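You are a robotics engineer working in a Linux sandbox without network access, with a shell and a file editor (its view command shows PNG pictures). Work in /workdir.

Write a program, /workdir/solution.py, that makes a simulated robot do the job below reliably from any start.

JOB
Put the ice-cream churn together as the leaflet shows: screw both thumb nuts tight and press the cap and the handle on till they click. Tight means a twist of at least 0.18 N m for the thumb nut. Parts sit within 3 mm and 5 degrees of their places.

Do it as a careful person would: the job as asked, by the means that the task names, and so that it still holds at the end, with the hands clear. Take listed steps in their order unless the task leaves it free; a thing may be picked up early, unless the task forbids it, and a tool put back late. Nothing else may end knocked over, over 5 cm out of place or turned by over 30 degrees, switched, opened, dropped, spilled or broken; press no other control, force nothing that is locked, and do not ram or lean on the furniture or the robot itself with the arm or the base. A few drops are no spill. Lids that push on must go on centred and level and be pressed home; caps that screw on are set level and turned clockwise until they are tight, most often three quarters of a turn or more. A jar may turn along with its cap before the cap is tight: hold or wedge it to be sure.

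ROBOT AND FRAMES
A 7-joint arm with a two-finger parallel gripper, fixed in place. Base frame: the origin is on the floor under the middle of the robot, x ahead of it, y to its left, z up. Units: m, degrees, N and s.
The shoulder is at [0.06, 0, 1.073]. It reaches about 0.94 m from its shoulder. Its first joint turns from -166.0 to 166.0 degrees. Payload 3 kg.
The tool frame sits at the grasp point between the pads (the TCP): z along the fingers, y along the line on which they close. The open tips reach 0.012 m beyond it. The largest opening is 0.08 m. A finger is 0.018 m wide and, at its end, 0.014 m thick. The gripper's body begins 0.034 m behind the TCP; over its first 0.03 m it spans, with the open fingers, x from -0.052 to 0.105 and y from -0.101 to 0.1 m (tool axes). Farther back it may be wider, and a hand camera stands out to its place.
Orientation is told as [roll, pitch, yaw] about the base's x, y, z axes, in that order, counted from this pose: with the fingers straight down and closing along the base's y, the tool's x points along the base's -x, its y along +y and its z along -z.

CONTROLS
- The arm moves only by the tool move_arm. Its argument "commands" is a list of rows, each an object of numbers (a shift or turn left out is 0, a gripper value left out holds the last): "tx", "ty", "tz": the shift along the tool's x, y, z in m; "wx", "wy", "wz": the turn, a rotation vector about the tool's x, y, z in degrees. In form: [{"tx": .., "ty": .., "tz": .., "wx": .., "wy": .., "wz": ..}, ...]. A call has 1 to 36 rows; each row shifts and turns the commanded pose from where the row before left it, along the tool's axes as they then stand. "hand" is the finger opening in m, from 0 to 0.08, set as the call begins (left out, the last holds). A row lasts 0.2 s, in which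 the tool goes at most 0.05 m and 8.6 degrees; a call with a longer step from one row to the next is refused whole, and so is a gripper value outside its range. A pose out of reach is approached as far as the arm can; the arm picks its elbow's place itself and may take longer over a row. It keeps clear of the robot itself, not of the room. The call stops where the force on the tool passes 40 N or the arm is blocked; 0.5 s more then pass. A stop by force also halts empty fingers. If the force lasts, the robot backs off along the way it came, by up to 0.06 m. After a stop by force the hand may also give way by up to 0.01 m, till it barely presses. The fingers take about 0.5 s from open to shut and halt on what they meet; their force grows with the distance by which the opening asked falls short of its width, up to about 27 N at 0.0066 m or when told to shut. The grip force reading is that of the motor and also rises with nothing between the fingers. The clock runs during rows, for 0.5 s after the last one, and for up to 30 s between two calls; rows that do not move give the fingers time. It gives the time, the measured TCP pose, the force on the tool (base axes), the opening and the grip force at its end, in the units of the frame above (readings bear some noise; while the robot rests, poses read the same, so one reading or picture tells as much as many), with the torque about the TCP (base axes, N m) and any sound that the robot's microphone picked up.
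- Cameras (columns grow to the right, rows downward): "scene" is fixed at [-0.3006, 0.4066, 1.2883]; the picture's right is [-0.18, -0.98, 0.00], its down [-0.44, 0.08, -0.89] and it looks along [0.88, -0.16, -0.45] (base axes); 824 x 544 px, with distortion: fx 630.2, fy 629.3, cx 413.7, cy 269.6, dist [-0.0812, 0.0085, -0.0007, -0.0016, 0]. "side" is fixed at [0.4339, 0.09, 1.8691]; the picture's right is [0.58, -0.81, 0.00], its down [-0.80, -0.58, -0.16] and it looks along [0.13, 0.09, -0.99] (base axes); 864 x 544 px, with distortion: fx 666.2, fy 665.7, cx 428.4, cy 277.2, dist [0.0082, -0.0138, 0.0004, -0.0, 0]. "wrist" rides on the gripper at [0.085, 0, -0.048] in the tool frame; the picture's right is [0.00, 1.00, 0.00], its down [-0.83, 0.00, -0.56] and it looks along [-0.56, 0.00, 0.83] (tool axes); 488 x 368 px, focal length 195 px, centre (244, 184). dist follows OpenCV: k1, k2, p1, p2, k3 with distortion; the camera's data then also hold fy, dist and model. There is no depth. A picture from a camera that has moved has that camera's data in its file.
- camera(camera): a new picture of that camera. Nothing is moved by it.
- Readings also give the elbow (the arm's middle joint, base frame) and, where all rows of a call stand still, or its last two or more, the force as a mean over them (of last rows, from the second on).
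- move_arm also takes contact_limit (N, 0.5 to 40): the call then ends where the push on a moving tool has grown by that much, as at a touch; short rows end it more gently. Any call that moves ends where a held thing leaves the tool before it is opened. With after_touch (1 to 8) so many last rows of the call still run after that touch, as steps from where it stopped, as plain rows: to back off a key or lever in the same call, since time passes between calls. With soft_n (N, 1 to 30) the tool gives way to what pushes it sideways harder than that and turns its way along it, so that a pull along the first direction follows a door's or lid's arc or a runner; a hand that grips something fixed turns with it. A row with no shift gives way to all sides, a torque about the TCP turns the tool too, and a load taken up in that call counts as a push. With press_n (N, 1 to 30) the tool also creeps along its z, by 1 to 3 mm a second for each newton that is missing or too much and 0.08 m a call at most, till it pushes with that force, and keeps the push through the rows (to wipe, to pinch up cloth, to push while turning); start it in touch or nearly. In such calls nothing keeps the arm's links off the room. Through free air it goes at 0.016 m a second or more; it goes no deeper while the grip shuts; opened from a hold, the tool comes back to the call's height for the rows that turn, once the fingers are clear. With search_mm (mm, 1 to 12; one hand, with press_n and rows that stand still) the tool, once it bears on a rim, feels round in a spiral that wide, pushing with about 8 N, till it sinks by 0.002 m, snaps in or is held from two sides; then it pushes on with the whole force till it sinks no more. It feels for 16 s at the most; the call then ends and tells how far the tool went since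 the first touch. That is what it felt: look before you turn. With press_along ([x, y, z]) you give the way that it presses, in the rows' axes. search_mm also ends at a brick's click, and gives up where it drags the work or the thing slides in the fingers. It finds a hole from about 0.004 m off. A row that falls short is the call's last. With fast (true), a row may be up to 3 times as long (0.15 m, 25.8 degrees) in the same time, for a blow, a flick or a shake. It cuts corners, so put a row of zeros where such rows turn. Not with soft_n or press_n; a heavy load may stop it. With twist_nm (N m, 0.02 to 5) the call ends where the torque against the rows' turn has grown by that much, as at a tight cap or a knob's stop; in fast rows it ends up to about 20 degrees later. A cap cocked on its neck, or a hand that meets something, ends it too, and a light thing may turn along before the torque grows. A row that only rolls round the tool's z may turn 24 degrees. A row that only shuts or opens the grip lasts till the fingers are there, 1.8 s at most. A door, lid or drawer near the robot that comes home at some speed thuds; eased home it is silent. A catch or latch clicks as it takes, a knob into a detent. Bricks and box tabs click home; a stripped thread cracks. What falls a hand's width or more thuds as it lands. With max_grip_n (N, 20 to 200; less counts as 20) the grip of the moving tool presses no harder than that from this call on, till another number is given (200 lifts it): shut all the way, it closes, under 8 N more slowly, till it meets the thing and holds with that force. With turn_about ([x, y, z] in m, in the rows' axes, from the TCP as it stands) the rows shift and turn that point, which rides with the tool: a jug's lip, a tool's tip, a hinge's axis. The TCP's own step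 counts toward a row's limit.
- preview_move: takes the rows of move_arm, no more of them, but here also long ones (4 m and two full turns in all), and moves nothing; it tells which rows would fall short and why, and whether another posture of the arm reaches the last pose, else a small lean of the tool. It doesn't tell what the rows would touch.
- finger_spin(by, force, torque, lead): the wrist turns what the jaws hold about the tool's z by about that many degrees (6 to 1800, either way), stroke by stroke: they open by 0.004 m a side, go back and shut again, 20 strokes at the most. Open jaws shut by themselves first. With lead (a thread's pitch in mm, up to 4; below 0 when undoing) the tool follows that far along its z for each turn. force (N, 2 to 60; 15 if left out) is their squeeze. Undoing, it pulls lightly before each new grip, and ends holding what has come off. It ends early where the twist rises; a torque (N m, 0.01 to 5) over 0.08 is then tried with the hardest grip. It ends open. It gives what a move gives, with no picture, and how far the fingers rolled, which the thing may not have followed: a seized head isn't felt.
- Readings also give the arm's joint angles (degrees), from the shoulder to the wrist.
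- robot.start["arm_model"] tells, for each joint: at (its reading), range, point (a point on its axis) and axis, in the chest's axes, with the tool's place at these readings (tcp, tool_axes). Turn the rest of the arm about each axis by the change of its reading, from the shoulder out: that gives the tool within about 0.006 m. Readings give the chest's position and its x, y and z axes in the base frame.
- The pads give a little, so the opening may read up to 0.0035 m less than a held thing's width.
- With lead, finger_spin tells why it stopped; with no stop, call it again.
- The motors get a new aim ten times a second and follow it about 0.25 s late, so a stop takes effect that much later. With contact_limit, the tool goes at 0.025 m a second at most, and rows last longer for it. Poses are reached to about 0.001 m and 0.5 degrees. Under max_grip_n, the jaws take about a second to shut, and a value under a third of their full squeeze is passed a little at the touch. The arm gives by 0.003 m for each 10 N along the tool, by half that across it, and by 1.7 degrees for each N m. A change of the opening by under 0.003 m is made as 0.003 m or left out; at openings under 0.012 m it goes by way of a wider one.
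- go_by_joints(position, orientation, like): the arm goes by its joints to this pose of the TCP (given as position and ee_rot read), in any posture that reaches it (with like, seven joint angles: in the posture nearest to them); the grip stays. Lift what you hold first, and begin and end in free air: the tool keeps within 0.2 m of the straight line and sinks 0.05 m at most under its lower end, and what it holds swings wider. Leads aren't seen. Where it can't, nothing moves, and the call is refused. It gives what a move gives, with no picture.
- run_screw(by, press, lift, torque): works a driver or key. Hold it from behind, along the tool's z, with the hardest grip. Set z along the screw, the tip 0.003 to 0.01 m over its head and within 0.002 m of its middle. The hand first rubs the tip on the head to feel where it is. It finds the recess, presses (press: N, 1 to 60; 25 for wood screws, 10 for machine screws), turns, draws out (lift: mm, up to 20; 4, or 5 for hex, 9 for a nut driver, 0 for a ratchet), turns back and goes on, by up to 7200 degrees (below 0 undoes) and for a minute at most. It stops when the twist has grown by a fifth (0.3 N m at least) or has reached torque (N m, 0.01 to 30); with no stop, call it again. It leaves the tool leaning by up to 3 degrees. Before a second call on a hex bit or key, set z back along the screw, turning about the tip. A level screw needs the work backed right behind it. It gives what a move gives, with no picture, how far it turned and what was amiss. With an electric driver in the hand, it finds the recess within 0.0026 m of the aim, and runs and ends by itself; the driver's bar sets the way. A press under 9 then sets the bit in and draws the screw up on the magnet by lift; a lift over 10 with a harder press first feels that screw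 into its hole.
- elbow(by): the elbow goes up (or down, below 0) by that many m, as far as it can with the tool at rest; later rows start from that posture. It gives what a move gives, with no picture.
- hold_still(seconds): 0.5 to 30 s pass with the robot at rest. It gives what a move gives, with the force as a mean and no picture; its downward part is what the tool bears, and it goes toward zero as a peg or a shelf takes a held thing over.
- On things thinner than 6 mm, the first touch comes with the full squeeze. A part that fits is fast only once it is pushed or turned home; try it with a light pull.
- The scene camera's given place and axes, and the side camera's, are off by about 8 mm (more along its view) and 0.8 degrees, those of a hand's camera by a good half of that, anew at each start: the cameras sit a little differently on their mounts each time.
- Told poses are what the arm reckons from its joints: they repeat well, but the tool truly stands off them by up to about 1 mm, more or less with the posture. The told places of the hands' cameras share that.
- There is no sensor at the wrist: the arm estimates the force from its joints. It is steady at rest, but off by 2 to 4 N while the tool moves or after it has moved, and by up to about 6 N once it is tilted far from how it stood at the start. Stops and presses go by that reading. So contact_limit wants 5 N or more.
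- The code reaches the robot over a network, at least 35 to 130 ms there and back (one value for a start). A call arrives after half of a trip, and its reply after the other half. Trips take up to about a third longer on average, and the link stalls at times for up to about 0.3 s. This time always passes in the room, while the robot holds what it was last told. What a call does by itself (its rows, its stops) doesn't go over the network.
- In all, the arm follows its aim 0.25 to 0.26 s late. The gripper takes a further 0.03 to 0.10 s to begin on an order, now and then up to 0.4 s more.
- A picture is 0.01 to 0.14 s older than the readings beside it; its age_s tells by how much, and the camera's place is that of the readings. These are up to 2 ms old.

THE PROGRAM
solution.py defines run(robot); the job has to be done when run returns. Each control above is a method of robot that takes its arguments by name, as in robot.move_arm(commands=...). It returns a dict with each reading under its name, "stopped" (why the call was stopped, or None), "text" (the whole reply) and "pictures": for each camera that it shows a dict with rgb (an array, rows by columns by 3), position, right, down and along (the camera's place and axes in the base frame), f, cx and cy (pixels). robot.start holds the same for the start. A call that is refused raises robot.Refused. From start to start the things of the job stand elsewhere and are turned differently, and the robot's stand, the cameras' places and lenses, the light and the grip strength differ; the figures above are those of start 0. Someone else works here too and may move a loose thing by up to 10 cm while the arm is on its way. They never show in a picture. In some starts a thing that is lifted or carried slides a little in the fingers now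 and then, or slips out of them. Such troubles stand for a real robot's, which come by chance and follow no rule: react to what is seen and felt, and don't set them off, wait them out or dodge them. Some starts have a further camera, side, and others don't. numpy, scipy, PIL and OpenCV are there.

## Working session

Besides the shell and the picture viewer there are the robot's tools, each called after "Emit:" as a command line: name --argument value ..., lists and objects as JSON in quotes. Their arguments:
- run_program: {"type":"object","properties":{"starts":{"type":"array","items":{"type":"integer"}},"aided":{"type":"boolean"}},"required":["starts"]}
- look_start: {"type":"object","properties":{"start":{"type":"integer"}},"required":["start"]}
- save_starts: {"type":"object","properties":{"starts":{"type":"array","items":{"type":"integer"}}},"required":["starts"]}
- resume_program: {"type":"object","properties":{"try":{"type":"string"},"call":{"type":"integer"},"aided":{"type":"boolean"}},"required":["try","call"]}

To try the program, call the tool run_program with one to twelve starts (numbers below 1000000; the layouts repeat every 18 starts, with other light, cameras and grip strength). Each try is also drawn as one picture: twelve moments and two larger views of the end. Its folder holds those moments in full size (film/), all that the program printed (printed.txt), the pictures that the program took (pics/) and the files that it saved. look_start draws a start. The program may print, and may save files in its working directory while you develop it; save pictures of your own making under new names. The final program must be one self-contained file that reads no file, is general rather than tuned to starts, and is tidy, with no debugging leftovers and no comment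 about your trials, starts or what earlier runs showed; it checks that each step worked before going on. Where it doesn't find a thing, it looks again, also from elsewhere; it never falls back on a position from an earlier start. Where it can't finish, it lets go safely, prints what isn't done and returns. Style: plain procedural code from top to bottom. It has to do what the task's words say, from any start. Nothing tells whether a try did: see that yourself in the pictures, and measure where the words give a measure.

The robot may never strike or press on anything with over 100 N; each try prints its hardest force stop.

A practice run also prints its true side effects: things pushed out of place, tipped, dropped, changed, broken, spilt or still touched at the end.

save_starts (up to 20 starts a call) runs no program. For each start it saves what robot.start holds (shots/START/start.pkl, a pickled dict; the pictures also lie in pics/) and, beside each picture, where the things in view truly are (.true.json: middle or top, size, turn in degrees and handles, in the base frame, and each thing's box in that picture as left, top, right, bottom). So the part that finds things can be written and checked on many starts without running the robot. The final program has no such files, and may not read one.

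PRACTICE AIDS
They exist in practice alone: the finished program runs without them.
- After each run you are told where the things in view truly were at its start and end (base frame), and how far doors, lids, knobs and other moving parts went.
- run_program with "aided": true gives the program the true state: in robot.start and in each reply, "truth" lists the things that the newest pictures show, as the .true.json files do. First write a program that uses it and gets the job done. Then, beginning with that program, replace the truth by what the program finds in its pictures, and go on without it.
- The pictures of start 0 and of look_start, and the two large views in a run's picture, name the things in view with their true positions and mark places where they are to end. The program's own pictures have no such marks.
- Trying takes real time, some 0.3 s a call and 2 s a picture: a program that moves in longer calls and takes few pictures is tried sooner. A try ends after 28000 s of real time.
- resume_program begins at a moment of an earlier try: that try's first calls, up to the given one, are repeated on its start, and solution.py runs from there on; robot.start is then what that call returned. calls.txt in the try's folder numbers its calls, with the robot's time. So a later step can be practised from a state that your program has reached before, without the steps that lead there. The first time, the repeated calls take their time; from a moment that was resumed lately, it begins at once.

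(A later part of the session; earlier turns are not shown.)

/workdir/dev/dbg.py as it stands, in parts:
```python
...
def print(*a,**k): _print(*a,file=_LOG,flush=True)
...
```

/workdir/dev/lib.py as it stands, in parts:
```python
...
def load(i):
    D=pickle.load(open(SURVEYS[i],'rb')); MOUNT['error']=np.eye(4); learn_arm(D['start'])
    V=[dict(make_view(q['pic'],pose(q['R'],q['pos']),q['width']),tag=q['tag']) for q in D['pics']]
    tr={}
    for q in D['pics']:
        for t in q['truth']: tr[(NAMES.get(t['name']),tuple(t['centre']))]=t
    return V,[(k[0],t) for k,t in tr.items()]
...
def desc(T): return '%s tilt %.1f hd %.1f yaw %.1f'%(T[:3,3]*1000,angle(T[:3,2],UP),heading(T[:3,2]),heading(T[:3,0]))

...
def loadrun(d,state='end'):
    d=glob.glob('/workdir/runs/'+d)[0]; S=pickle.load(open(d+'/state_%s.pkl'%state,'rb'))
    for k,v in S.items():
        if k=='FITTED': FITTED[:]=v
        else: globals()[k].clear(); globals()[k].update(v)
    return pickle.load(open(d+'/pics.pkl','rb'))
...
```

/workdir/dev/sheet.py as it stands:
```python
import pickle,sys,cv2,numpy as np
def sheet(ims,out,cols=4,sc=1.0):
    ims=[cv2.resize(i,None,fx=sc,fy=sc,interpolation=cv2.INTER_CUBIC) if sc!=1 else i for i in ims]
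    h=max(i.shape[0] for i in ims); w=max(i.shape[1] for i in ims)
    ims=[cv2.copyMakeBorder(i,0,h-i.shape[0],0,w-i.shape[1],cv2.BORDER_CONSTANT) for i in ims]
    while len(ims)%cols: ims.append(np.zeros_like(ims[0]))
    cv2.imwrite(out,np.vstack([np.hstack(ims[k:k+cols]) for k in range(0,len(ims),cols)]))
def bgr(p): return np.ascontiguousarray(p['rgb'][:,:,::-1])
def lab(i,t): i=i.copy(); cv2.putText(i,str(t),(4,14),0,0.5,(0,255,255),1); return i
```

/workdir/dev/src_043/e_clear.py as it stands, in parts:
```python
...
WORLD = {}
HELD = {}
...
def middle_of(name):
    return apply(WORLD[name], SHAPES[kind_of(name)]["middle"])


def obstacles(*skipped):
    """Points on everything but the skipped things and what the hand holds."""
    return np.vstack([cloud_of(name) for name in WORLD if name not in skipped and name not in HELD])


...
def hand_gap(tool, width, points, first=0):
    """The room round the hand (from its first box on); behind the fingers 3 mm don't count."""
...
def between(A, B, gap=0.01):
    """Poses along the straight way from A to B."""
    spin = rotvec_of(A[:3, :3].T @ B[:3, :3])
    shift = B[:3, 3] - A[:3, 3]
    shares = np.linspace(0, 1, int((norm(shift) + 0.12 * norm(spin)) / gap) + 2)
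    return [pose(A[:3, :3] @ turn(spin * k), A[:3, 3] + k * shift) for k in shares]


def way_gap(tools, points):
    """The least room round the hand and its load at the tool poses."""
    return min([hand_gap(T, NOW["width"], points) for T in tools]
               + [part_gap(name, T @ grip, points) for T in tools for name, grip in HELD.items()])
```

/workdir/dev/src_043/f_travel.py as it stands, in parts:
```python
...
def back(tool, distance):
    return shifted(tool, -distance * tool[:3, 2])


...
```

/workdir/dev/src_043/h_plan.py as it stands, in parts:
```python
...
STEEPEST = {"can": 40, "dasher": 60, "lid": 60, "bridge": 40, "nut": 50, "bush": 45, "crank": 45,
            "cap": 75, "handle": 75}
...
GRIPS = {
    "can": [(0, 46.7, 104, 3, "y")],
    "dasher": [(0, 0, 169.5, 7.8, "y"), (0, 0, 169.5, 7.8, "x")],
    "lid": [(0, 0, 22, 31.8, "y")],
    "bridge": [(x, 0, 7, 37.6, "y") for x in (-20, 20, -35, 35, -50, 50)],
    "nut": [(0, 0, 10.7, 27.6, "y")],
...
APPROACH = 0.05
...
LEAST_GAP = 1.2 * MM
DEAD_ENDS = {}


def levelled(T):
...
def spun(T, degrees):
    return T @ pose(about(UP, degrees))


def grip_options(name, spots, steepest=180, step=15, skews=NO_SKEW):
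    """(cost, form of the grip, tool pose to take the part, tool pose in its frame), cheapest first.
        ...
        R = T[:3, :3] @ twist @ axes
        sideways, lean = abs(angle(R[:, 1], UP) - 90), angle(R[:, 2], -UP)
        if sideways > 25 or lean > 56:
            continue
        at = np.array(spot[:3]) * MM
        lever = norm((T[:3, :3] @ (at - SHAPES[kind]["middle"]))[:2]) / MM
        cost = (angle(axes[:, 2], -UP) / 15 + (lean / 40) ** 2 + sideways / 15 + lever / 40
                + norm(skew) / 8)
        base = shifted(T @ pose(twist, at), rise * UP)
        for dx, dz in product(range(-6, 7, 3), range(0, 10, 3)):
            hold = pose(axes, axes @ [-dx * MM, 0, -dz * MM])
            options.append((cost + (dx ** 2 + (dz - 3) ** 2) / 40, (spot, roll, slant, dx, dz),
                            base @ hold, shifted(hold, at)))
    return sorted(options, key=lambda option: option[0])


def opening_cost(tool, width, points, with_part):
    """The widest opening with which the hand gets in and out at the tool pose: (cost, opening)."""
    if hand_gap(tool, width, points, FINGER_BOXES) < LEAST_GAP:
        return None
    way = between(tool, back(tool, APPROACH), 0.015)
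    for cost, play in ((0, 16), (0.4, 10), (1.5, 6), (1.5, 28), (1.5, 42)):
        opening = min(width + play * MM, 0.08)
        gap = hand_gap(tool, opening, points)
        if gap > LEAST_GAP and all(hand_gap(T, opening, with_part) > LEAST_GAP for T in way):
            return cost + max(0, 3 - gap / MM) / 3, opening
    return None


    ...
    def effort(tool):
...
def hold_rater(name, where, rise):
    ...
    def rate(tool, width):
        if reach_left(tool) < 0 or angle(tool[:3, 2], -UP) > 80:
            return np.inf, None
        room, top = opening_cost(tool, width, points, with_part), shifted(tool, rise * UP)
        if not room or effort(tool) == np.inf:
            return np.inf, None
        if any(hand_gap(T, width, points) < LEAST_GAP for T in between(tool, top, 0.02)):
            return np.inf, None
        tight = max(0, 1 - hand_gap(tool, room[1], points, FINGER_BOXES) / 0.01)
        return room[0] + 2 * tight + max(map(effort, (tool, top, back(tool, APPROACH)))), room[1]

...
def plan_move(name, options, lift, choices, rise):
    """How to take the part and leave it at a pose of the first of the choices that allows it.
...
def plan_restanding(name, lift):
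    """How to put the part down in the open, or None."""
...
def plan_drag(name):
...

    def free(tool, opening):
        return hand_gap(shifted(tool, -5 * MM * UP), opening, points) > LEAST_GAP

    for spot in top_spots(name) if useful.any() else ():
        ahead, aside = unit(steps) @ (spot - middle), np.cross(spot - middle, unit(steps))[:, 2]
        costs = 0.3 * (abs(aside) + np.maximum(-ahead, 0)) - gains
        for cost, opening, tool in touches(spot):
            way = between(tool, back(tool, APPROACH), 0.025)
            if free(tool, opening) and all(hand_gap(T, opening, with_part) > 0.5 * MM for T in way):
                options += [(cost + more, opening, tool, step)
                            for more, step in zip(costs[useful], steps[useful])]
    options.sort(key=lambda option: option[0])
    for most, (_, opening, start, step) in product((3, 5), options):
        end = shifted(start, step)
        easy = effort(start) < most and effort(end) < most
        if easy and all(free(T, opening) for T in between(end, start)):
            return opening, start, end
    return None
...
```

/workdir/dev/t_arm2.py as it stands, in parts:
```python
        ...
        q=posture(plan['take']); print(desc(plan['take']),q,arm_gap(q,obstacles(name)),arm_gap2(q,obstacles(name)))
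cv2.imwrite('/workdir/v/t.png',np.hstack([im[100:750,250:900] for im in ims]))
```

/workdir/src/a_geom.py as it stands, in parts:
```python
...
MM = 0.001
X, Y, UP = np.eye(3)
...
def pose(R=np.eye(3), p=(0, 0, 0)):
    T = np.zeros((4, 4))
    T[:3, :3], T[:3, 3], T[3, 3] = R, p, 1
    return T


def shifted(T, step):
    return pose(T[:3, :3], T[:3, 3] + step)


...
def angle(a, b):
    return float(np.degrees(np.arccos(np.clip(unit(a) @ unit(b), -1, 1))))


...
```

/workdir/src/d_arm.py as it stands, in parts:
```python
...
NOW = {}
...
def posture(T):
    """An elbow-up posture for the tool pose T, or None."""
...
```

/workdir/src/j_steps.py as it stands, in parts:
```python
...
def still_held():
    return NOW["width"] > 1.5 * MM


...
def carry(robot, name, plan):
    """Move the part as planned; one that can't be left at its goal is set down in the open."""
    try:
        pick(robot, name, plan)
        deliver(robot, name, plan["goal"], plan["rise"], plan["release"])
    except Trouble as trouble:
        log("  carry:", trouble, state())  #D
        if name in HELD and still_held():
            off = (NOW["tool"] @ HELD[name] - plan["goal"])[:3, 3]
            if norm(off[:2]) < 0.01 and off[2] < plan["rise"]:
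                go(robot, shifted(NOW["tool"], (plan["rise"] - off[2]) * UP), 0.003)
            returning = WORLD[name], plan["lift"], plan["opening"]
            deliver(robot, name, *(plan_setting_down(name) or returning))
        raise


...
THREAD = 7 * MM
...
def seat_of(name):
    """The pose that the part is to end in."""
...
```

View /workdir/runs/044_start111/film.png

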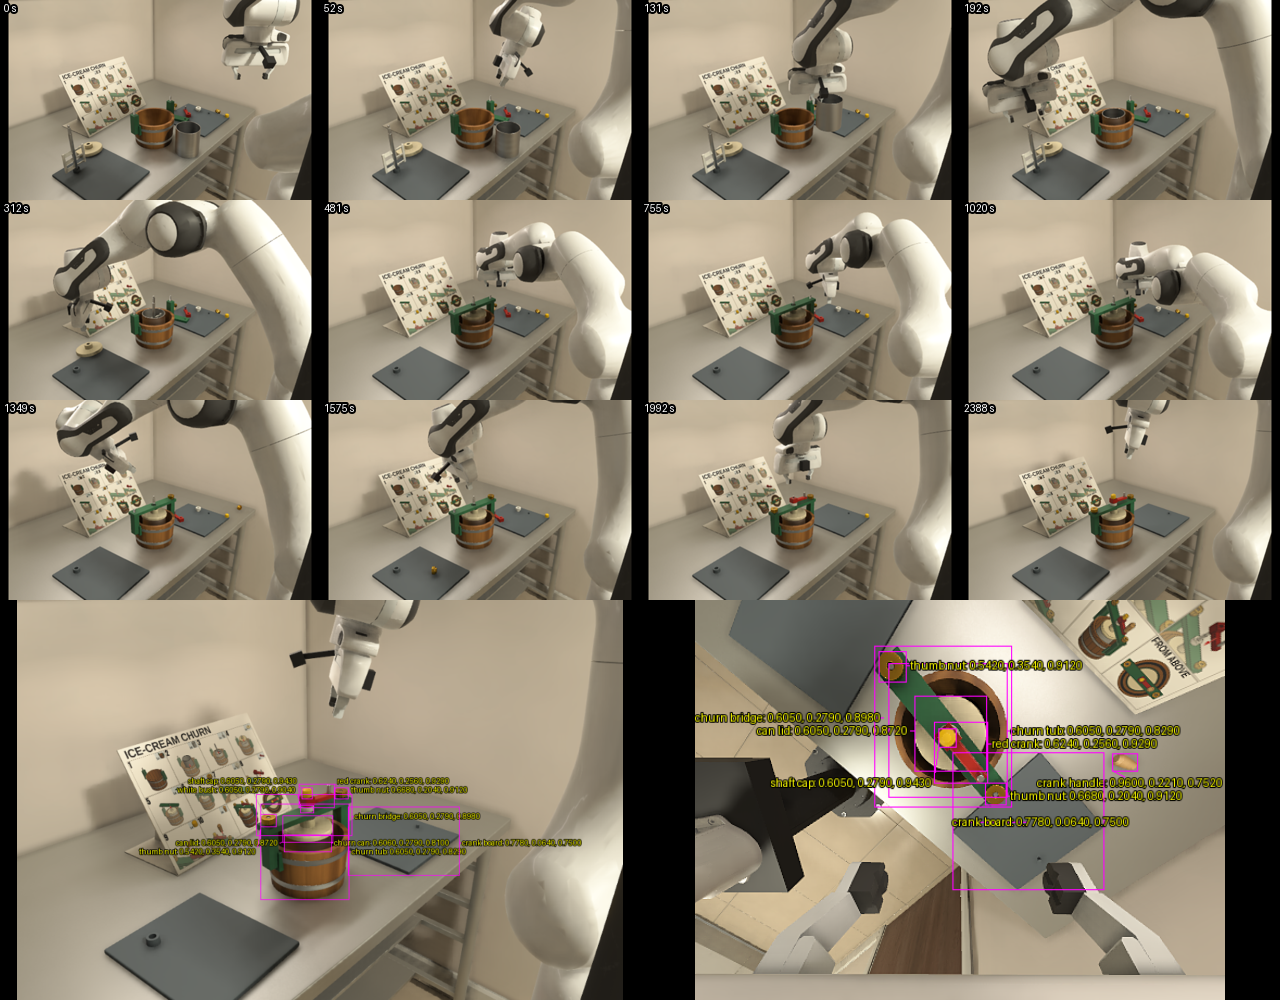

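```bash
cd /workdir; ls runs/044_start111 runs/044_start111/film; ls runs/044_start111/pics | wc -l; ls runs/044_start111/pics | head; head -30 runs/044_start111/calls.txt | cut -c1-250; cat runs/044_start111/printed.txt
```

```text
runs/044_start111:
calls.txt
film
film.png
pics
printed.txt
solution.py

runs/044_start111/film:
00_0s.png
01_52s.png
02_131s.png
03_192s.png
04_312s.png
05_481s.png
06_755s.png
07_1020s.png
08_1349s.png
09_1575s.png
10_1992s.png
11_2388s.png
522
000_scene.json
000_scene.png
000_side.json
000_side.png
000_wrist.json
000_wrist.png
004_wrist.json
004_wrist.png
009_wrist.json
009_wrist.png
1 1.2 s move_arm
2 2.5 s go_by_joints
3 3.6 s hold_still
4 3.7 s camera
5 11.0 s move_arm
6 13.3 s go_by_joints
7 14.3 s hold_still
8 14.4 s camera
9 17.4 s go_by_joints
10 18.5 s hold_still
11 18.6 s camera
12 20.9 s go_by_joints
13 22.0 s hold_still
14 22.1 s camera
15 24.5 s go_by_joints
16 25.6 s hold_still
17 25.6 s camera
18 29.4 s go_by_joints
19 30.5 s hold_still
20 30.5 s camera
21 31.3 s move_arm
22 35.7 s go_by_joints
23 36.7 s hold_still
24 36.8 s camera
25 38.3 s go_by_joints
26 39.4 s hold_still
27 39.5 s camera
28 41.3 s go_by_joints
29 42.4 s hold_still
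30 42.5 s camera
nut 1: the arm was stopped on its way; trying again
nut 1: it is no longer where it was; trying again
nut 2: it slipped out of the fingers; trying again
handle: it can't be taken where it lies; trying again
handle: it can't be taken where it lies; trying again
handle: it can't be taken where it lies; trying again
handle: it can't be taken where it lies; trying again
handle: it can't be taken where it lies; trying again
handle: it can't be taken where it lies; trying again
handle: it can't be taken where it lies; trying again
Stopped: the handle could not be fitted. Not done: handle.
```

```bash
cd /workdir; R=runs/044_start111; ls $R/pics | sed 's/.*_//' | sort | uniq -c; cat $R/pics/009_wrist.json | head -40; grep -v 'move_arm$\|hold_still$\|camera$\|go_by_joints$' $R/calls.txt | head -40; cat dev/lib.py; cat dev/x8.py
```

```text
      1 scene.json
      1 scene.png
      1 side.json
      1 side.png
    259 wrist.json
    259 wrist.png
{"position": [0.6213, -0.0826, 1.1079], "right": [-0.5973, 0.8021, 0.0019], "down": [0.7004, 0.5205, 0.4885], "along": [0.3908, 0.293, -0.8726], "f": 195.2, "cx": 244.0, "cy": 184.0, "age_s": 0.078}604 1175.4 s finger_spin
605 1227.4 s finger_spin
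606 1281.0 s finger_spin
607 1293.7 s finger_spin
822 1689.0 s finger_spin
823 1742.3 s finger_spin
824 1795.7 s finger_spin
825 1809.4 s finger_spin
import os,sys,glob,json,pickle,time; sys.path.insert(0,'/workdir/dev')
from sheet import *
for _f in sorted(glob.glob(os.environ.get('SRC','/workdir/src')+'/*.py')): exec(compile(open(_f).read(),_f,'exec'),globals())
np.set_printoptions(precision=2,suppress=True,linewidth=170)
NAMES={'churn tub':'tub','churn can':'can','churn dasher':'dasher','can lid':'lid','churn bridge':'bridge','white bush':'bush','red crank':'crank','thumb nut':'nut','shaft cap':'cap','crank handle':'handle','crank board':'wide board','dasher board':'narrow board','leaflet':'leaflet'}
SURVEYS={int(f.split('start')[1].split('/')[0]):f for f in sorted(glob.glob('/workdir/runs/00[67]_start*/pics.pkl'))}
def load(i):
    D=pickle.load(open(SURVEYS[i],'rb')); MOUNT['error']=np.eye(4); learn_arm(D['start'])
    V=[dict(make_view(q['pic'],pose(q['R'],q['pos']),q['width']),tag=q['tag']) for q in D['pics']]
    tr={}
    for q in D['pics']:
        for t in q['truth']: tr[(NAMES.get(t['name']),tuple(t['centre']))]=t
    return V,[(k[0],t) for k,t in tr.items()]
def draw(items,view,size=300,pad=1.3,others=(),whole=False):
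    uv=np.vstack([project(view,apply(T,seen_edges(k,T,view,others)[0])) for k,T in items]+[np.zeros((0,2))])
    if whole:
        im=cv2.resize(bgr(view),None,fx=whole,fy=whole,interpolation=cv2.INTER_CUBIC); uv=(uv+.5)*whole-.5
    else:
        b=project(view,apply(items[0][1],SHAPES[items[0][0]]['cloud']))
        c=(b.min(0)+b.max(0))/2; r=min(250,(b.max(0)-b.min(0)).max()/2*pad)
        k=size/(2*r); A=np.array([[k,0,size/2-k*c[0]],[0,k,size/2-k*c[1]]])
        im=cv2.warpAffine(bgr(view),A,(size,size),flags=cv2.INTER_CUBIC); uv=uv@A[:,:2].T+A[:,2]
    for u in uv: cv2.circle(im,(int(round(u[0])),int(round(u[1]))),1 if not whole else 0,(255,0,255),-1)
    return im
MOUNTS=pickle.load(open('/workdir/dev/mounts.pkl','rb'))
def loadc(i):
    V,tr=load(i); MOUNT['error']=MOUNTS[i]; [mounted(v) for v in V]; WORLD.clear(); HELD.clear(); return V,tr
def from_truth(k,t):
    R=about(UP,t['yaw'])
    if 'board' in k: return pose(R,t['centre'][:2]+[0.74])
    return pose(R,np.array(t['centre'])-R@SHAPES[k]['middle'])
def desc(T): return '%s tilt %.1f hd %.1f yaw %.1f'%(T[:3,3]*1000,angle(T[:3,2],UP),heading(T[:3,2]),heading(T[:3,0]))

def log(*a,**k): pass
def loadrun(d,state='end'):
    d=glob.glob('/workdir/runs/'+d)[0]; S=pickle.load(open(d+'/state_%s.pkl'%state,'rb'))
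    for k,v in S.items():
        if k=='FITTED': FITTED[:]=v
        else: globals()[k].clear(); globals()[k].update(v)
    return pickle.load(open(d+'/pics.pkl','rb'))
def V_(q): return make_view(q['pic'],q['tool'],q['width'])
def truth_of(P,name,T):
    k=kind_of(name); m=apply(T,SHAPES[k]['middle']); ts=[t for q in P for t in q['truth'] if NAMES.get(t['name'])==k]
    return min(ts,key=lambda t:norm(m-t['centre']))
CASES={331:('037_start74','can','dasher',47),574:('037_start87','lid','bridge',71)}
def xrun(robot):
    d,st,name,i=CASES[int(robot.start['time'])]
    restore(robot,'/workdir/runs/%s/state_%s.pkl'%(d,st))
    WORLD.update(pickle.load(open('/workdir/runs/%s/pics.pkl'%d,'rb'))[i+1]['world'])
    if name=='bridge': SET_ASIDE.update((o,name) for o in SEATS)
    install(robot,name); print('INSTALLED',name)
```

```bash
cd /workdir; cat > dev/rel.py <<'E'
"""rel.py RUNDIR x y z [half_px] [first last] : crops of a release run's wrist pictures round a point"""
import sys,glob,json,os,numpy as np,cv2
d=glob.glob('/workdir/runs/'+sys.argv[1])[0]; P=np.array(list(map(float,sys.argv[2:5]))); half=float(sys.argv[5])
lo,hi=(int(sys.argv[6]),int(sys.argv[7])) if len(sys.argv)>7 else (0,10**6)
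mx=int(sys.argv[8]) if len(sys.argv)>8 else 48
T={int(l.split()[0]):float(l.split()[1]) for l in open(d+'/calls.txt')}
out=[]
for f in sorted(glob.glob(d+'/pics/*_wrist.json'),key=lambda f:int(os.path.basename(f).split('_')[0])):
    n=int(os.path.basename(f).split('_')[0])
    if not lo<=n<=hi: continue
    j=json.load(open(f)); R=np.c_[j['right'],j['down'],j['along']]; l=(P-j['position'])@R
    if l[2]<0.03: continue
    u=l[:2]/l[2]*j['f']+[j['cx'],j['cy']]
    if not(10<u[0]<478 and 10<u[1]<330): continue
    im=cv2.imread(f[:-4]+'png')
    # rectified to the table plane
    K=np.array([[j['f'],0,j['cx']],[0,j['f'],j['cy']],[0,0,1]]); s=2*half/160
    H=K@R.T@np.c_[[0,-s,0],[-s,0,0],P+[half,half,0]-j['position']]
    c=cv2.warpPerspective(im,H,(160,160),flags=cv2.INTER_CUBIC|cv2.WARP_INVERSE_MAP)
    cv2.putText(c,'%d %.0fs'%(n,T.get(n,0)),(2,12),0,0.42,(0,0,255),1); out.append(c)
if len(out)>mx: out=[out[i] for i in np.linspace(0,len(out)-1,mx).astype(int)]
while len(out)%8: out.append(out[0]*0)
cv2.imwrite('/workdir/v/t.png',np.vstack([np.hstack(out[i:i+8]) for i in range(0,len(out),8)]))
E
python3 dev/rel.py 044_start111 0.9 0.19 0.75 0.13
```

```text
(no output)
```

View /workdir/v/t.png

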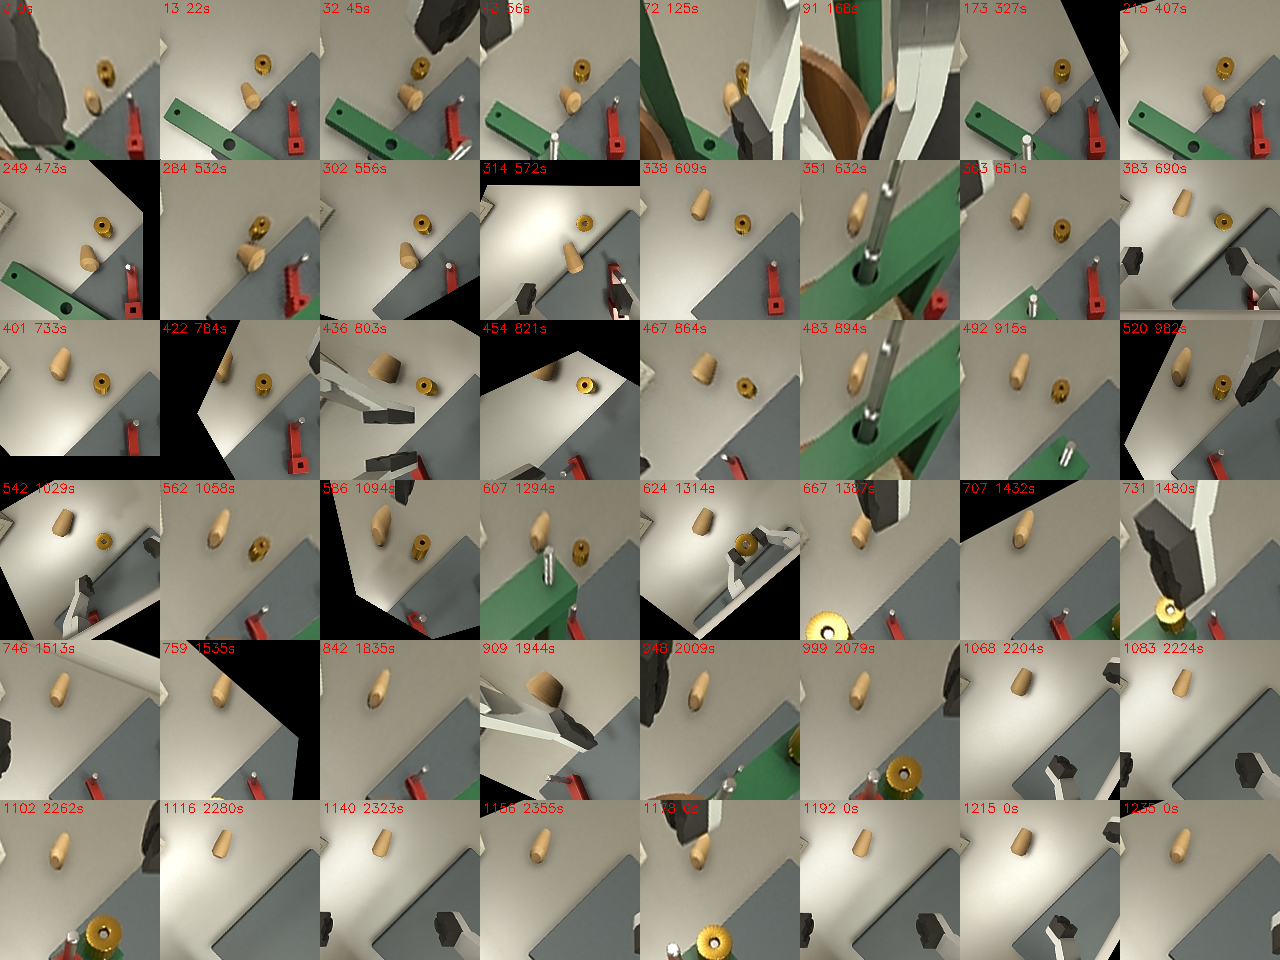

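```bash
cd /workdir; R=runs/044_start111; python3 - <<'E'
import glob,json,os,cv2,numpy as np
d='/workdir/runs/044_start111'
out=[]
for f in sorted(glob.glob(d+'/pics/*_wrist.json'),key=lambda f:int(os.path.basename(f).split('_')[0])):
    n=int(os.path.basename(f).split('_')[0])
    if 300<=n<=345:
        j=json.load(open(f)); print(n,j['position'],j['along'])
        im=cv2.imread(f[:-4]+'png'); cv2.putText(im,str(n),(2,22),0,0.8,(0,0,255),2); out.append(cv2.resize(im,None,fx=.82,fy=.82))
while len(out)%4: out.append(out[0]*0)
cv2.imwrite('/workdir/v/t.png',np.vstack([np.hstack(out[i:i+4]) for i in range(0,len(out),4)]))
E
sed -n 280,330p $R/calls.txt | tr '\n' ';'
```

```text
302 [0.8107, 0.0844, 0.9142] [0.6553, 0.3762, -0.655]
305 [0.7767, 0.1156, 0.8433] [0.6553, 0.3764, -0.655]
310 [0.7753, 0.2292, 0.8424] [0.6552, -0.3821, -0.6518]
314 [0.9276, 0.1719, 0.8872] [-0.3286, 0.0018, -0.9444]
319 [0.771, 0.1303, 0.851] [0.6124, 0.2598, -0.7466]
327 [0.7774, 0.1323, 0.8421] [0.6076, 0.2539, -0.7526]
335 [0.6397, -0.0804, 1.1051] [0.3767, 0.3102, -0.8728]
338 [0.6903, 0.1442, 1.1053] [0.3101, -0.3795, -0.8716]
341 [0.4537, 0.1549, 1.1322] [0.3161, 0.2612, -0.9121]
344 [0.2603, 0.3826, 1.1052] [0.3771, 0.3096, -0.8729]
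280 524.6 s camera;281 526.0 s move_arm;282 529.6 s move_arm;283 530.5 s move_arm;284 532.2 s move_arm;285 533.6 s move_arm;286 534.7 s hold_still;287 534.8 s camera;288 537.7 s move_arm;289 538.4 s go_by_joints;290 540.4 s move_arm;291 541.6 s move_arm;292 542.4 s move_arm;293 544.9 s go_by_joints;294 546.0 s hold_still;295 546.1 s camera;296 549.1 s go_by_joints;297 550.1 s hold_still;298 550.2 s camera;299 552.6 s go_by_joints;300 553.7 s hold_still;301 553.8 s camera;302 556.2 s go_by_joints;303 557.3 s hold_still;304 557.4 s camera;305 561.1 s go_by_joints;306 562.4 s hold_still;307 562.4 s camera;308 566.8 s go_by_joints;309 567.8 s hold_still;310 567.9 s camera;311 569.4 s go_by_joints;312 570.5 s hold_still;313 570.5 s camera;314 572.4 s go_by_joints;315 573.4 s hold_still;316 573.5 s camera;317 575.1 s go_by_joints;318 576.2 s hold_still;319 576.3 s camera;320 578.1 s go_by_joints;321 579.2 s hold_still;322 579.3 s camera;323 582.1 s go_by_joints;324 583.2 s hold_still;325 583.3 s camera;326 585.0 s go_by_joints;327 586.1 s hold_still;328 586.2 s camera;329 587.5 s go_by_joints;330 588.6 s hold_still;
```

View /workdir/v/t.png

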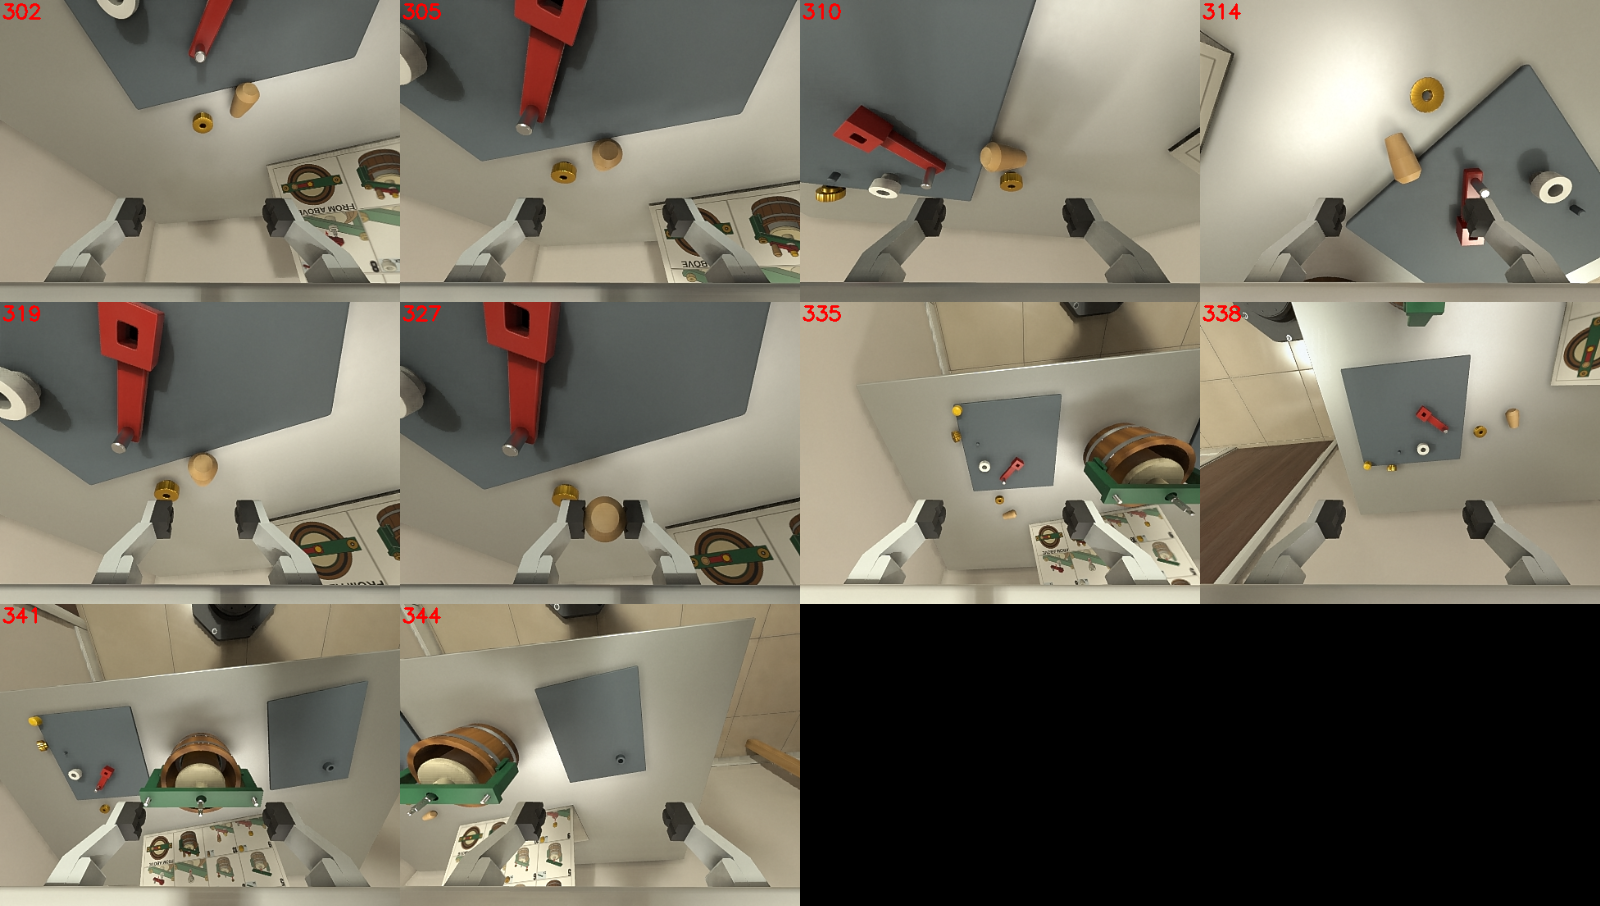

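```bash
cd /workdir; cat > dev/rp.py <<'E'
"""rp.py RUNDIR first last [scale] : a release run's wrist pictures"""
import glob,json,os,cv2,sys,numpy as np
d=glob.glob('/workdir/runs/'+sys.argv[1])[0]; lo,hi=int(sys.argv[2]),int(sys.argv[3]); k=float(sys.argv[4]) if len(sys.argv)>4 else 0.5
out=[]; W=int(1600/(488*k))
for f in sorted(glob.glob(d+'/pics/*_wrist.json'),key=lambda f:int(os.path.basename(f).split('_')[0])):
    n=int(os.path.basename(f).split('_')[0])
    if lo<=n<=hi:
        im=cv2.resize(cv2.imread(f[:-4]+'png'),None,fx=k,fy=k,interpolation=cv2.INTER_AREA); cv2.putText(im,str(n),(2,16),0,0.55,(0,0,255),2); out.append(im)
while len(out)%W: out.append(out[0]*0)
cv2.imwrite('/workdir/v/t.png',np.vstack([np.hstack(out[i:i+W]) for i in range(0,len(out),W)]))
E
grep finger_spin runs/044_start108/calls.txt; python3 dev/rp.py 044_start108 250 450 0.4
```

```text
448 839.6 s finger_spin
449 891.2 s finger_spin
450 943.0 s finger_spin
451 956.2 s finger_spin
525 1104.8 s finger_spin
526 1158.3 s finger_spin
527 1212.8 s finger_spin
528 1225.9 s finger_spin
```

View /workdir/v/t.png

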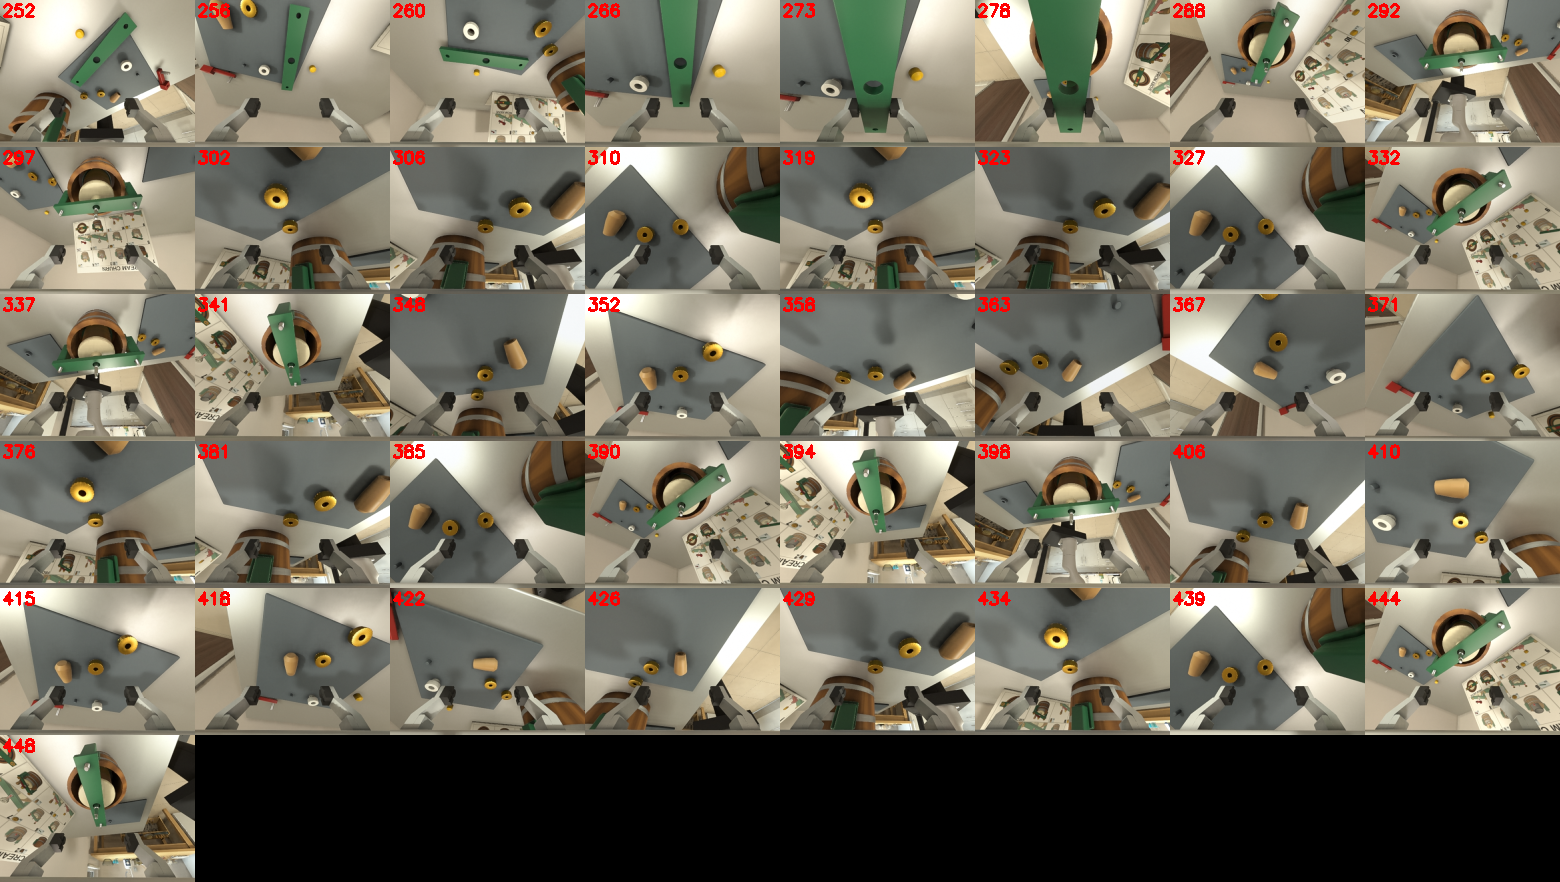

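```bash
cd /workdir; for d in runs/*/; do n=${d##*start}; n=${n%/}; if [ $((n%18)) -eq 0 ] && [ -f $d/state_bridge.pkl ]; then echo $d; fi; done; cat dev/t_far.py
```

```text
runs/025_start36/
runs/030_start54/
from lib import *
import t_mc as M
for r in sys.argv[1:]:
    P=loadrun(r,'survey'); FITTED.clear(); DEAD_ENDS.clear(); SET_ASIDE.clear(); t0=time.time()
    tr=[t for q in P[:30] for t in (q['truth'] or []) if t['name']=='churn bridge'][0]
    if norm(middle_of('bridge')-tr['centre'])>.004 or WORLD['bridge'][2,2]<.99: WORLD['bridge']=from_truth('bridge',tr)
    o=''
    for name in SEATS:
        if name in('bridge','nut 1','nut 2'): ok,s=M.chain(name); o+=' | '+name+s
        WORLD[name]=seat_of(name); FITTED.append(name)
    print(r,ARM['point'][0],'%.0fs'%(time.time()-t0),o,flush=True)
```

```bash
cd /workdir/dev; cat > t_108.py <<'E'
from lib import *
rng=np.random.default_rng(0)
for r in ('030_start54','025_start36'):
  for k in range(5):
    P=loadrun(r,'bridge'); HELD.clear()
    for name in ('nut 1','nut 2'):
        WORLD[name]=shifted(WORLD[name],rng.normal(size=3)*[.001,.001,0]*(k>0))
    for name in ('nut 1','nut 2'):
        kind='nut'; seat=shifted(seat_of(name),THREAD*UP)
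        options=grip_options(name,GRIPS[kind],STEEPEST[kind])
        plan=plan_move(name,options,0.04,[[spun(seat,s) for s in range(0,360,30)]],0.02) or plan_restanding(name,0.04)
        if not plan: print(r,name,'none'); continue
        NOW['width']=plan['opening']; G=back(plan['take'],APPROACH)
        print(r,name,middle_of(name),desc(plan['take']),plan['opening'],'gap %.1f'%(way_gap([G],obstacles())*1000),posture(G))
E
OMP_NUM_THREADS=1 python3 t_108.py
```

```text
030_start54 nut 1 [0.67 0.12 0.76] [673.23 119.58 766.56] tilt 175.1 hd 142.1 yaw -60.9 0.0436 gap 7.6 [   9.9    35.74    0.25  106.54    5.29   41.1  -113.14]
030_start54 nut 2 [0.69 0.06 0.76] [686.46  57.59 766.69] tilt 178.0 hd -120.1 yaw -120.1 0.0436 gap 27.0 [  5.85  35.32  -0.23 107.82  -2.4   38.03 -52.33]
030_start54 nut 1 [0.67 0.12 0.76] [674.54 120.53 766.56] tilt 175.1 hd 142.1 yaw -60.9 0.0436 gap 7.4 [   9.96   35.94    0.25  106.18    5.28   41.26 -113.06]
030_start54 nut 2 [0.69 0.06 0.76] [685.19  56.97 766.69] tilt 178.0 hd -120.1 yaw -120.1 0.0436 gap 27.0 [  5.81  35.14  -0.23 108.15  -2.41  37.88 -52.36]
030_start54 nut 1 [0.67 0.12 0.76] [670.78 119.31 766.56] tilt 175.6 hd 127.1 yaw -75.9 0.0436 gap 4.5 [  9.89  34.83   0.26 108.54   5.97  38.76 -98.79]
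030_start54 nut 2 [0.69 0.06 0.76] [685.72  57.05 766.69] tilt 178.0 hd -120.1 yaw -120.1 0.0436 gap 27.0 [  5.81  35.21  -0.23 108.02  -2.4   37.95 -52.36]
030_start54 nut 1 [0.67 0.12 0.76] [673.64 120.62 766.56] tilt 175.1 hd 142.1 yaw -60.9 0.0436 gap 6.9 [   9.99   35.82    0.25  106.39    5.29   41.16 -113.05]
030_start54 nut 2 [0.69 0.06 0.76] [687.82  56.93 766.69] tilt 178.0 hd -120.1 yaw -120.1 0.0436 gap 27.0 [  5.78  35.49  -0.23 107.51  -2.39  38.18 -52.41]
030_start54 nut 1 [0.67 0.12 0.76] [674.14 119.67 766.56] tilt 175.1 hd 142.1 yaw -60.9 0.0436 gap 7.9 [   9.9    35.87    0.25  106.31    5.28   41.2  -113.13]
030_start54 nut 2 [0.69 0.06 0.76] [685.54  57.14 766.69] tilt 178.0 hd -120.1 yaw -120.1 0.0436 gap 27.0 [  5.82  35.19  -0.23 108.06  -2.4   37.93 -52.35]
025_start36 nut 1 [0.67 0.12 0.76] [674.98 117.54 766.31] tilt 176.7 hd -161.3 yaw -56.3 0.0436 gap 2.0 [  11.06   35.94   -0.11  106.26   -0.58   41.03 -112.32]
025_start36 nut 2 [0.69 0.06 0.76] [686.94  57.47 763.6 ] tilt 178.9 hd -111.4 yaw -111.4 0.0436 gap 27.0 [  5.71  35.5   -0.25 108.33  -1.39  36.67 -62.  ]
025_start36 nut 1 [0.67 0.12 0.76] [672.83 119.41 766.33] tilt 174.0 hd 141.7 yaw -71.6 0.0436 gap 7.6 [   9.69   36.11    0.24  105.8     6.4    42.25 -103.6 ]
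025_start36 nut 2 [0.69 0.06 0.76] [688.43  56.21 763.6 ] tilt 178.9 hd -111.4 yaw -111.4 0.0436 gap 27.0 [  5.59  35.68  -0.25 108.    -1.39  36.82 -62.13]
025_start36 nut 1 [0.67 0.12 0.76] [676.33 118.32 766.31] tilt 176.7 hd -161.3 yaw -56.3 0.0436 gap 2.1 [  11.1    36.14   -0.1   105.89   -0.57   41.2  -112.28]
025_start36 nut 2 [0.69 0.06 0.76] [686.62  58.93 763.6 ] tilt 178.9 hd -111.4 yaw -111.4 0.0436 gap 27.0 [  5.85  35.47  -0.25 108.38  -1.39  36.66 -61.86]
025_start36 nut 1 [0.67 0.12 0.76] [676.78 118.85 766.31] tilt 176.7 hd -161.3 yaw -56.3 0.0436 gap 1.9 [  11.14   36.21   -0.1   105.75   -0.57   41.26 -112.24]
025_start36 nut 2 [0.69 0.06 0.76] [685.73  57.47 763.6 ] tilt 178.9 hd -111.4 yaw -111.4 0.0436 gap 27.0 [  5.72  35.34  -0.25 108.63  -1.39  36.54 -61.98]
025_start36 nut 1 [0.67 0.12 0.76] [672.2  119.93 766.33] tilt 174.0 hd 141.7 yaw -71.6 0.0436 gap 6.9 [   9.75   36.04    0.24  105.94    6.41   42.19 -103.56]
025_start36 nut 2 [0.69 0.06 0.76] [687.63  56.29 763.6 ] tilt 178.9 hd -111.4 yaw -111.4 0.0436 gap 27.0 [  5.6   35.57  -0.25 108.19  -1.39  36.74 -62.11]
```

```bash
cd /workdir; cp -r src dev/src_044; python3 - <<'E'
p='src/h_plan.py'
s=open(p).read()
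def rep(a,b):
    global s
    assert s.count(a)==1,a; s=s.replace(a,b)
rep('''DEAD_ENDS = {}
''','''DEAD_ENDS = {}
FAILED_TAKES = []
''')
rep('''        base = shifted(T @ pose(twist, at), rise * UP)
''','''        base = shifted(T @ pose(twist, at), rise * UP)
        cost += 2 * sum(norm((take - base)[:3, 3]) < 0.02 and angle(take[:3, 0], R[:, 0]) < 20
                        for take in FAILED_TAKES)
''')
rep('''def opening_cost(tool''','''def passable(start, end, width, points, least=LEAST_GAP):
    """Whether the hand gets straight from start to end, and has room to travel on from there."""
    return hand_gap(end, width, points) > 3 * MM and all(
        hand_gap(T, width, points) > least for T in between(start, end, 0.015)[:-1])


def opening_cost(tool''')
rep('''    way = between(tool, back(tool, APPROACH), 0.015)
    for cost, play''','''    for cost, play''')
rep('''        if gap > LEAST_GAP and all(hand_gap(T, opening, with_part) > LEAST_GAP for T in way):
''','''        if gap > LEAST_GAP and passable(tool, back(tool, APPROACH), opening, with_part):
''')
rep('''        if not room or effort(tool) == np.inf:
            return np.inf, None
        if any(hand_gap(T, width, points) < LEAST_GAP for T in between(tool, top, 0.02)):
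            return np.inf, None
''','''        if not room or effort(tool) == np.inf or not passable(tool, top, width, points):
            return np.inf, None
''')
rep('''            way = between(tool, back(tool, APPROACH), 0.025)
            if free(tool, opening) and all(hand_gap(T, opening, with_part) > 0.5 * MM for T in way):
''','''            above = back(tool, APPROACH)
            if free(tool, opening) and passable(tool, above, opening, with_part, 0.5 * MM):
''')
open(p,'w').write(s)
p='src/j_steps.py'
s=open(p).read()
rep('''        if name in HELD and still_held():
            off =''','''        if name not in HELD:
            FAILED_TAKES.append(plan["take"])
        elif still_held():
            off =''')
open(p,'w').write(s)
E
cd dev; cat t_all.py; sed -n 1,60p t_mc.py
```

```text
from lib import *
import t_mc
M=t_mc
seen={}
for d in sorted(glob.glob('/workdir/runs/0[234]*/state_survey.pkl')):
    seen[int(d.split('start')[1].split('/')[0])%18]=d
for lay in map(int,sys.argv[1:]):
    S=pickle.load(open(seen[lay],'rb'))
    for k,v in S.items():
        if k!='FITTED': globals()[k].clear(); globals()[k].update(v)
    FITTED.clear(); DEAD_ENDS.clear(); SET_ASIDE.clear(); o=''; t0=time.time()
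    for name in SEATS:
        ok,s=M.chain(name); WORLD[name]=seat_of(name); FITTED.append(name)
        if not ok or 'R' in s or float(s.split('D')[1].split('(')[0])>4: o+=' | '+name+s
    print(lay,seen[lay][14:26],'%.0fs'%(time.time()-t0),o,flush=True)
# t_mc.py seed n kinds...: random landing poses -> is there a chain of plans?
from lib import *
from t_lie import top
ST=dict(can=[90],dasher=[89,-89],lid=[180],bridge=[0,90,90],crank=[180,90,-90],nut=[0,90,180],bush=[0,80,180],cap=[90,180],handle=[86])
runs=sorted(glob.glob('/workdir/runs/023_start*'))
def setup(seed,name):
    R=np.random.default_rng(seed); d=runs[R.integers(len(runs))]; S=pickle.load(open(d+'/state_survey.pkl','rb'))
    for k,v in S.items():
        if k!='FITTED': globals()[k].clear(); globals()[k].update(v)
    FITTED.clear(); DEAD_ENDS.clear(); SET_ASIDE.clear(); kind=kind_of(name)
    for n in SEATS:
        if n==name: break
        WORLD[n]=seat_of(n); FITTED.append(n)
    a,b=middle_of(name),WORLD['tub'][:3,3]; pts=obstacles(name)
    while True:
        spot=a+(b-a)*R.uniform(.1,1)+R.normal(0,.06,3); spot[2]=floor_under(spot[None])[0]; tilt=R.choice(ST[kind])
        T=resting(kind,about(UP,R.uniform(0,360))@about(Y if SHAPES[kind]['round'] else X,tilt),spot)
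        if may_lie_at(name,spot[None])[0] and room_gap(cloud_of(name,T)).min()>-.002 and cdist(cloud_of(name,T)[::3],near(pts,spot,.3)).min()>.003: break
    WORLD[name]=T; return tilt
def d2(T): return '%.0f'%(angle(-T[:3,2],UP)*np.sign(T[2,0]))
def chain(name):
    kind, seat, rise = kind_of(name), seat_of(name), SEATS[name][3] * MM; o=''
    if kind == "nut": seat = shifted(seat, THREAD * UP)
    spins = range(0, 360, 30) if SHAPES[kind]["round"] else (0, 180) if kind == "bridge" else (0,)
    for k in range(7):
        plan = plan_move(name, grip_options(name,GRIPS[kind],STEEPEST[kind]), 0.04, [[spun(seat, spin) for spin in spins]], rise)
        if plan: return True,o+' D%.0f(%s>%s)'%(plan['cost'],d2(plan['take']),d2(plan['goal']@inv(plan['grip'])))
        DEAD_ENDS.setdefault(name,[]).append(WORLD[name]); plan=plan_restanding(name,0.04); who=name
        if not plan:
            sh=None
            for rem in 'ad' if hemmed_in(name) else 'da':
                if rem=='a':
                    for who in loose_near(name):
                        if who=='dasher' or who in SET_ASIDE: continue
                        SET_ASIDE.add(who); plan=plan_restanding(who,.04)
                        if plan: o+=' aside '+who; break
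                else: sh=plan_drag(name)
                if plan or sh: break
            if sh:
                d=(sh[2]-sh[1])[:3,3]; WORLD[name]=shifted(WORLD[name],.85*d); o+=' drag%.0f%s'%(norm(d)*1000,(apply(inv(WORLD['tub']),middle_of(name))[:2]*1000).round()); continue
        if not plan: return False,o+' NONE'
        G=plan['goal']; t=angle(G[:3,2],UP); o+=' R%.0f(w%.0f %s>%s t%.0f)'%(plan['cost'],plan['width']*1000,d2(plan['take']),d2(G@inv(plan['grip'])),t)
        if t<(80 if kind_of(who) in('lid','bridge') else 20) and who!='dasher':
            m=apply(G,SHAPES[kind_of(who)]['middle']); m[2]=floor_under(m[None])[0]; G=resting(kind_of(who),swing(G[:3,2],UP)@G[:3,:3],m)
        WORLD[who]=G
    return False,o+' LOOP'
if __name__=='__main__':
    s0,n=int(sys.argv[1]),int(sys.argv[2])
    for name in sys.argv[3:]:
        bad=0; t0=time.time()
        for seed in range(s0,s0+n):
            tilt=setup(seed,name); rel=apply(inv(WORLD['tub']),middle_of(name)); ok,o=chain(name); bad+=not ok
            if not ok or os.environ.get('ALL'): print(name,seed,'t%d'%tilt,(rel[:2]*1000).round(),o,flush=True)
        print('==',name,'bad',bad,'of',n,'%.0fs'%(time.time()-t0),flush=True)
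```

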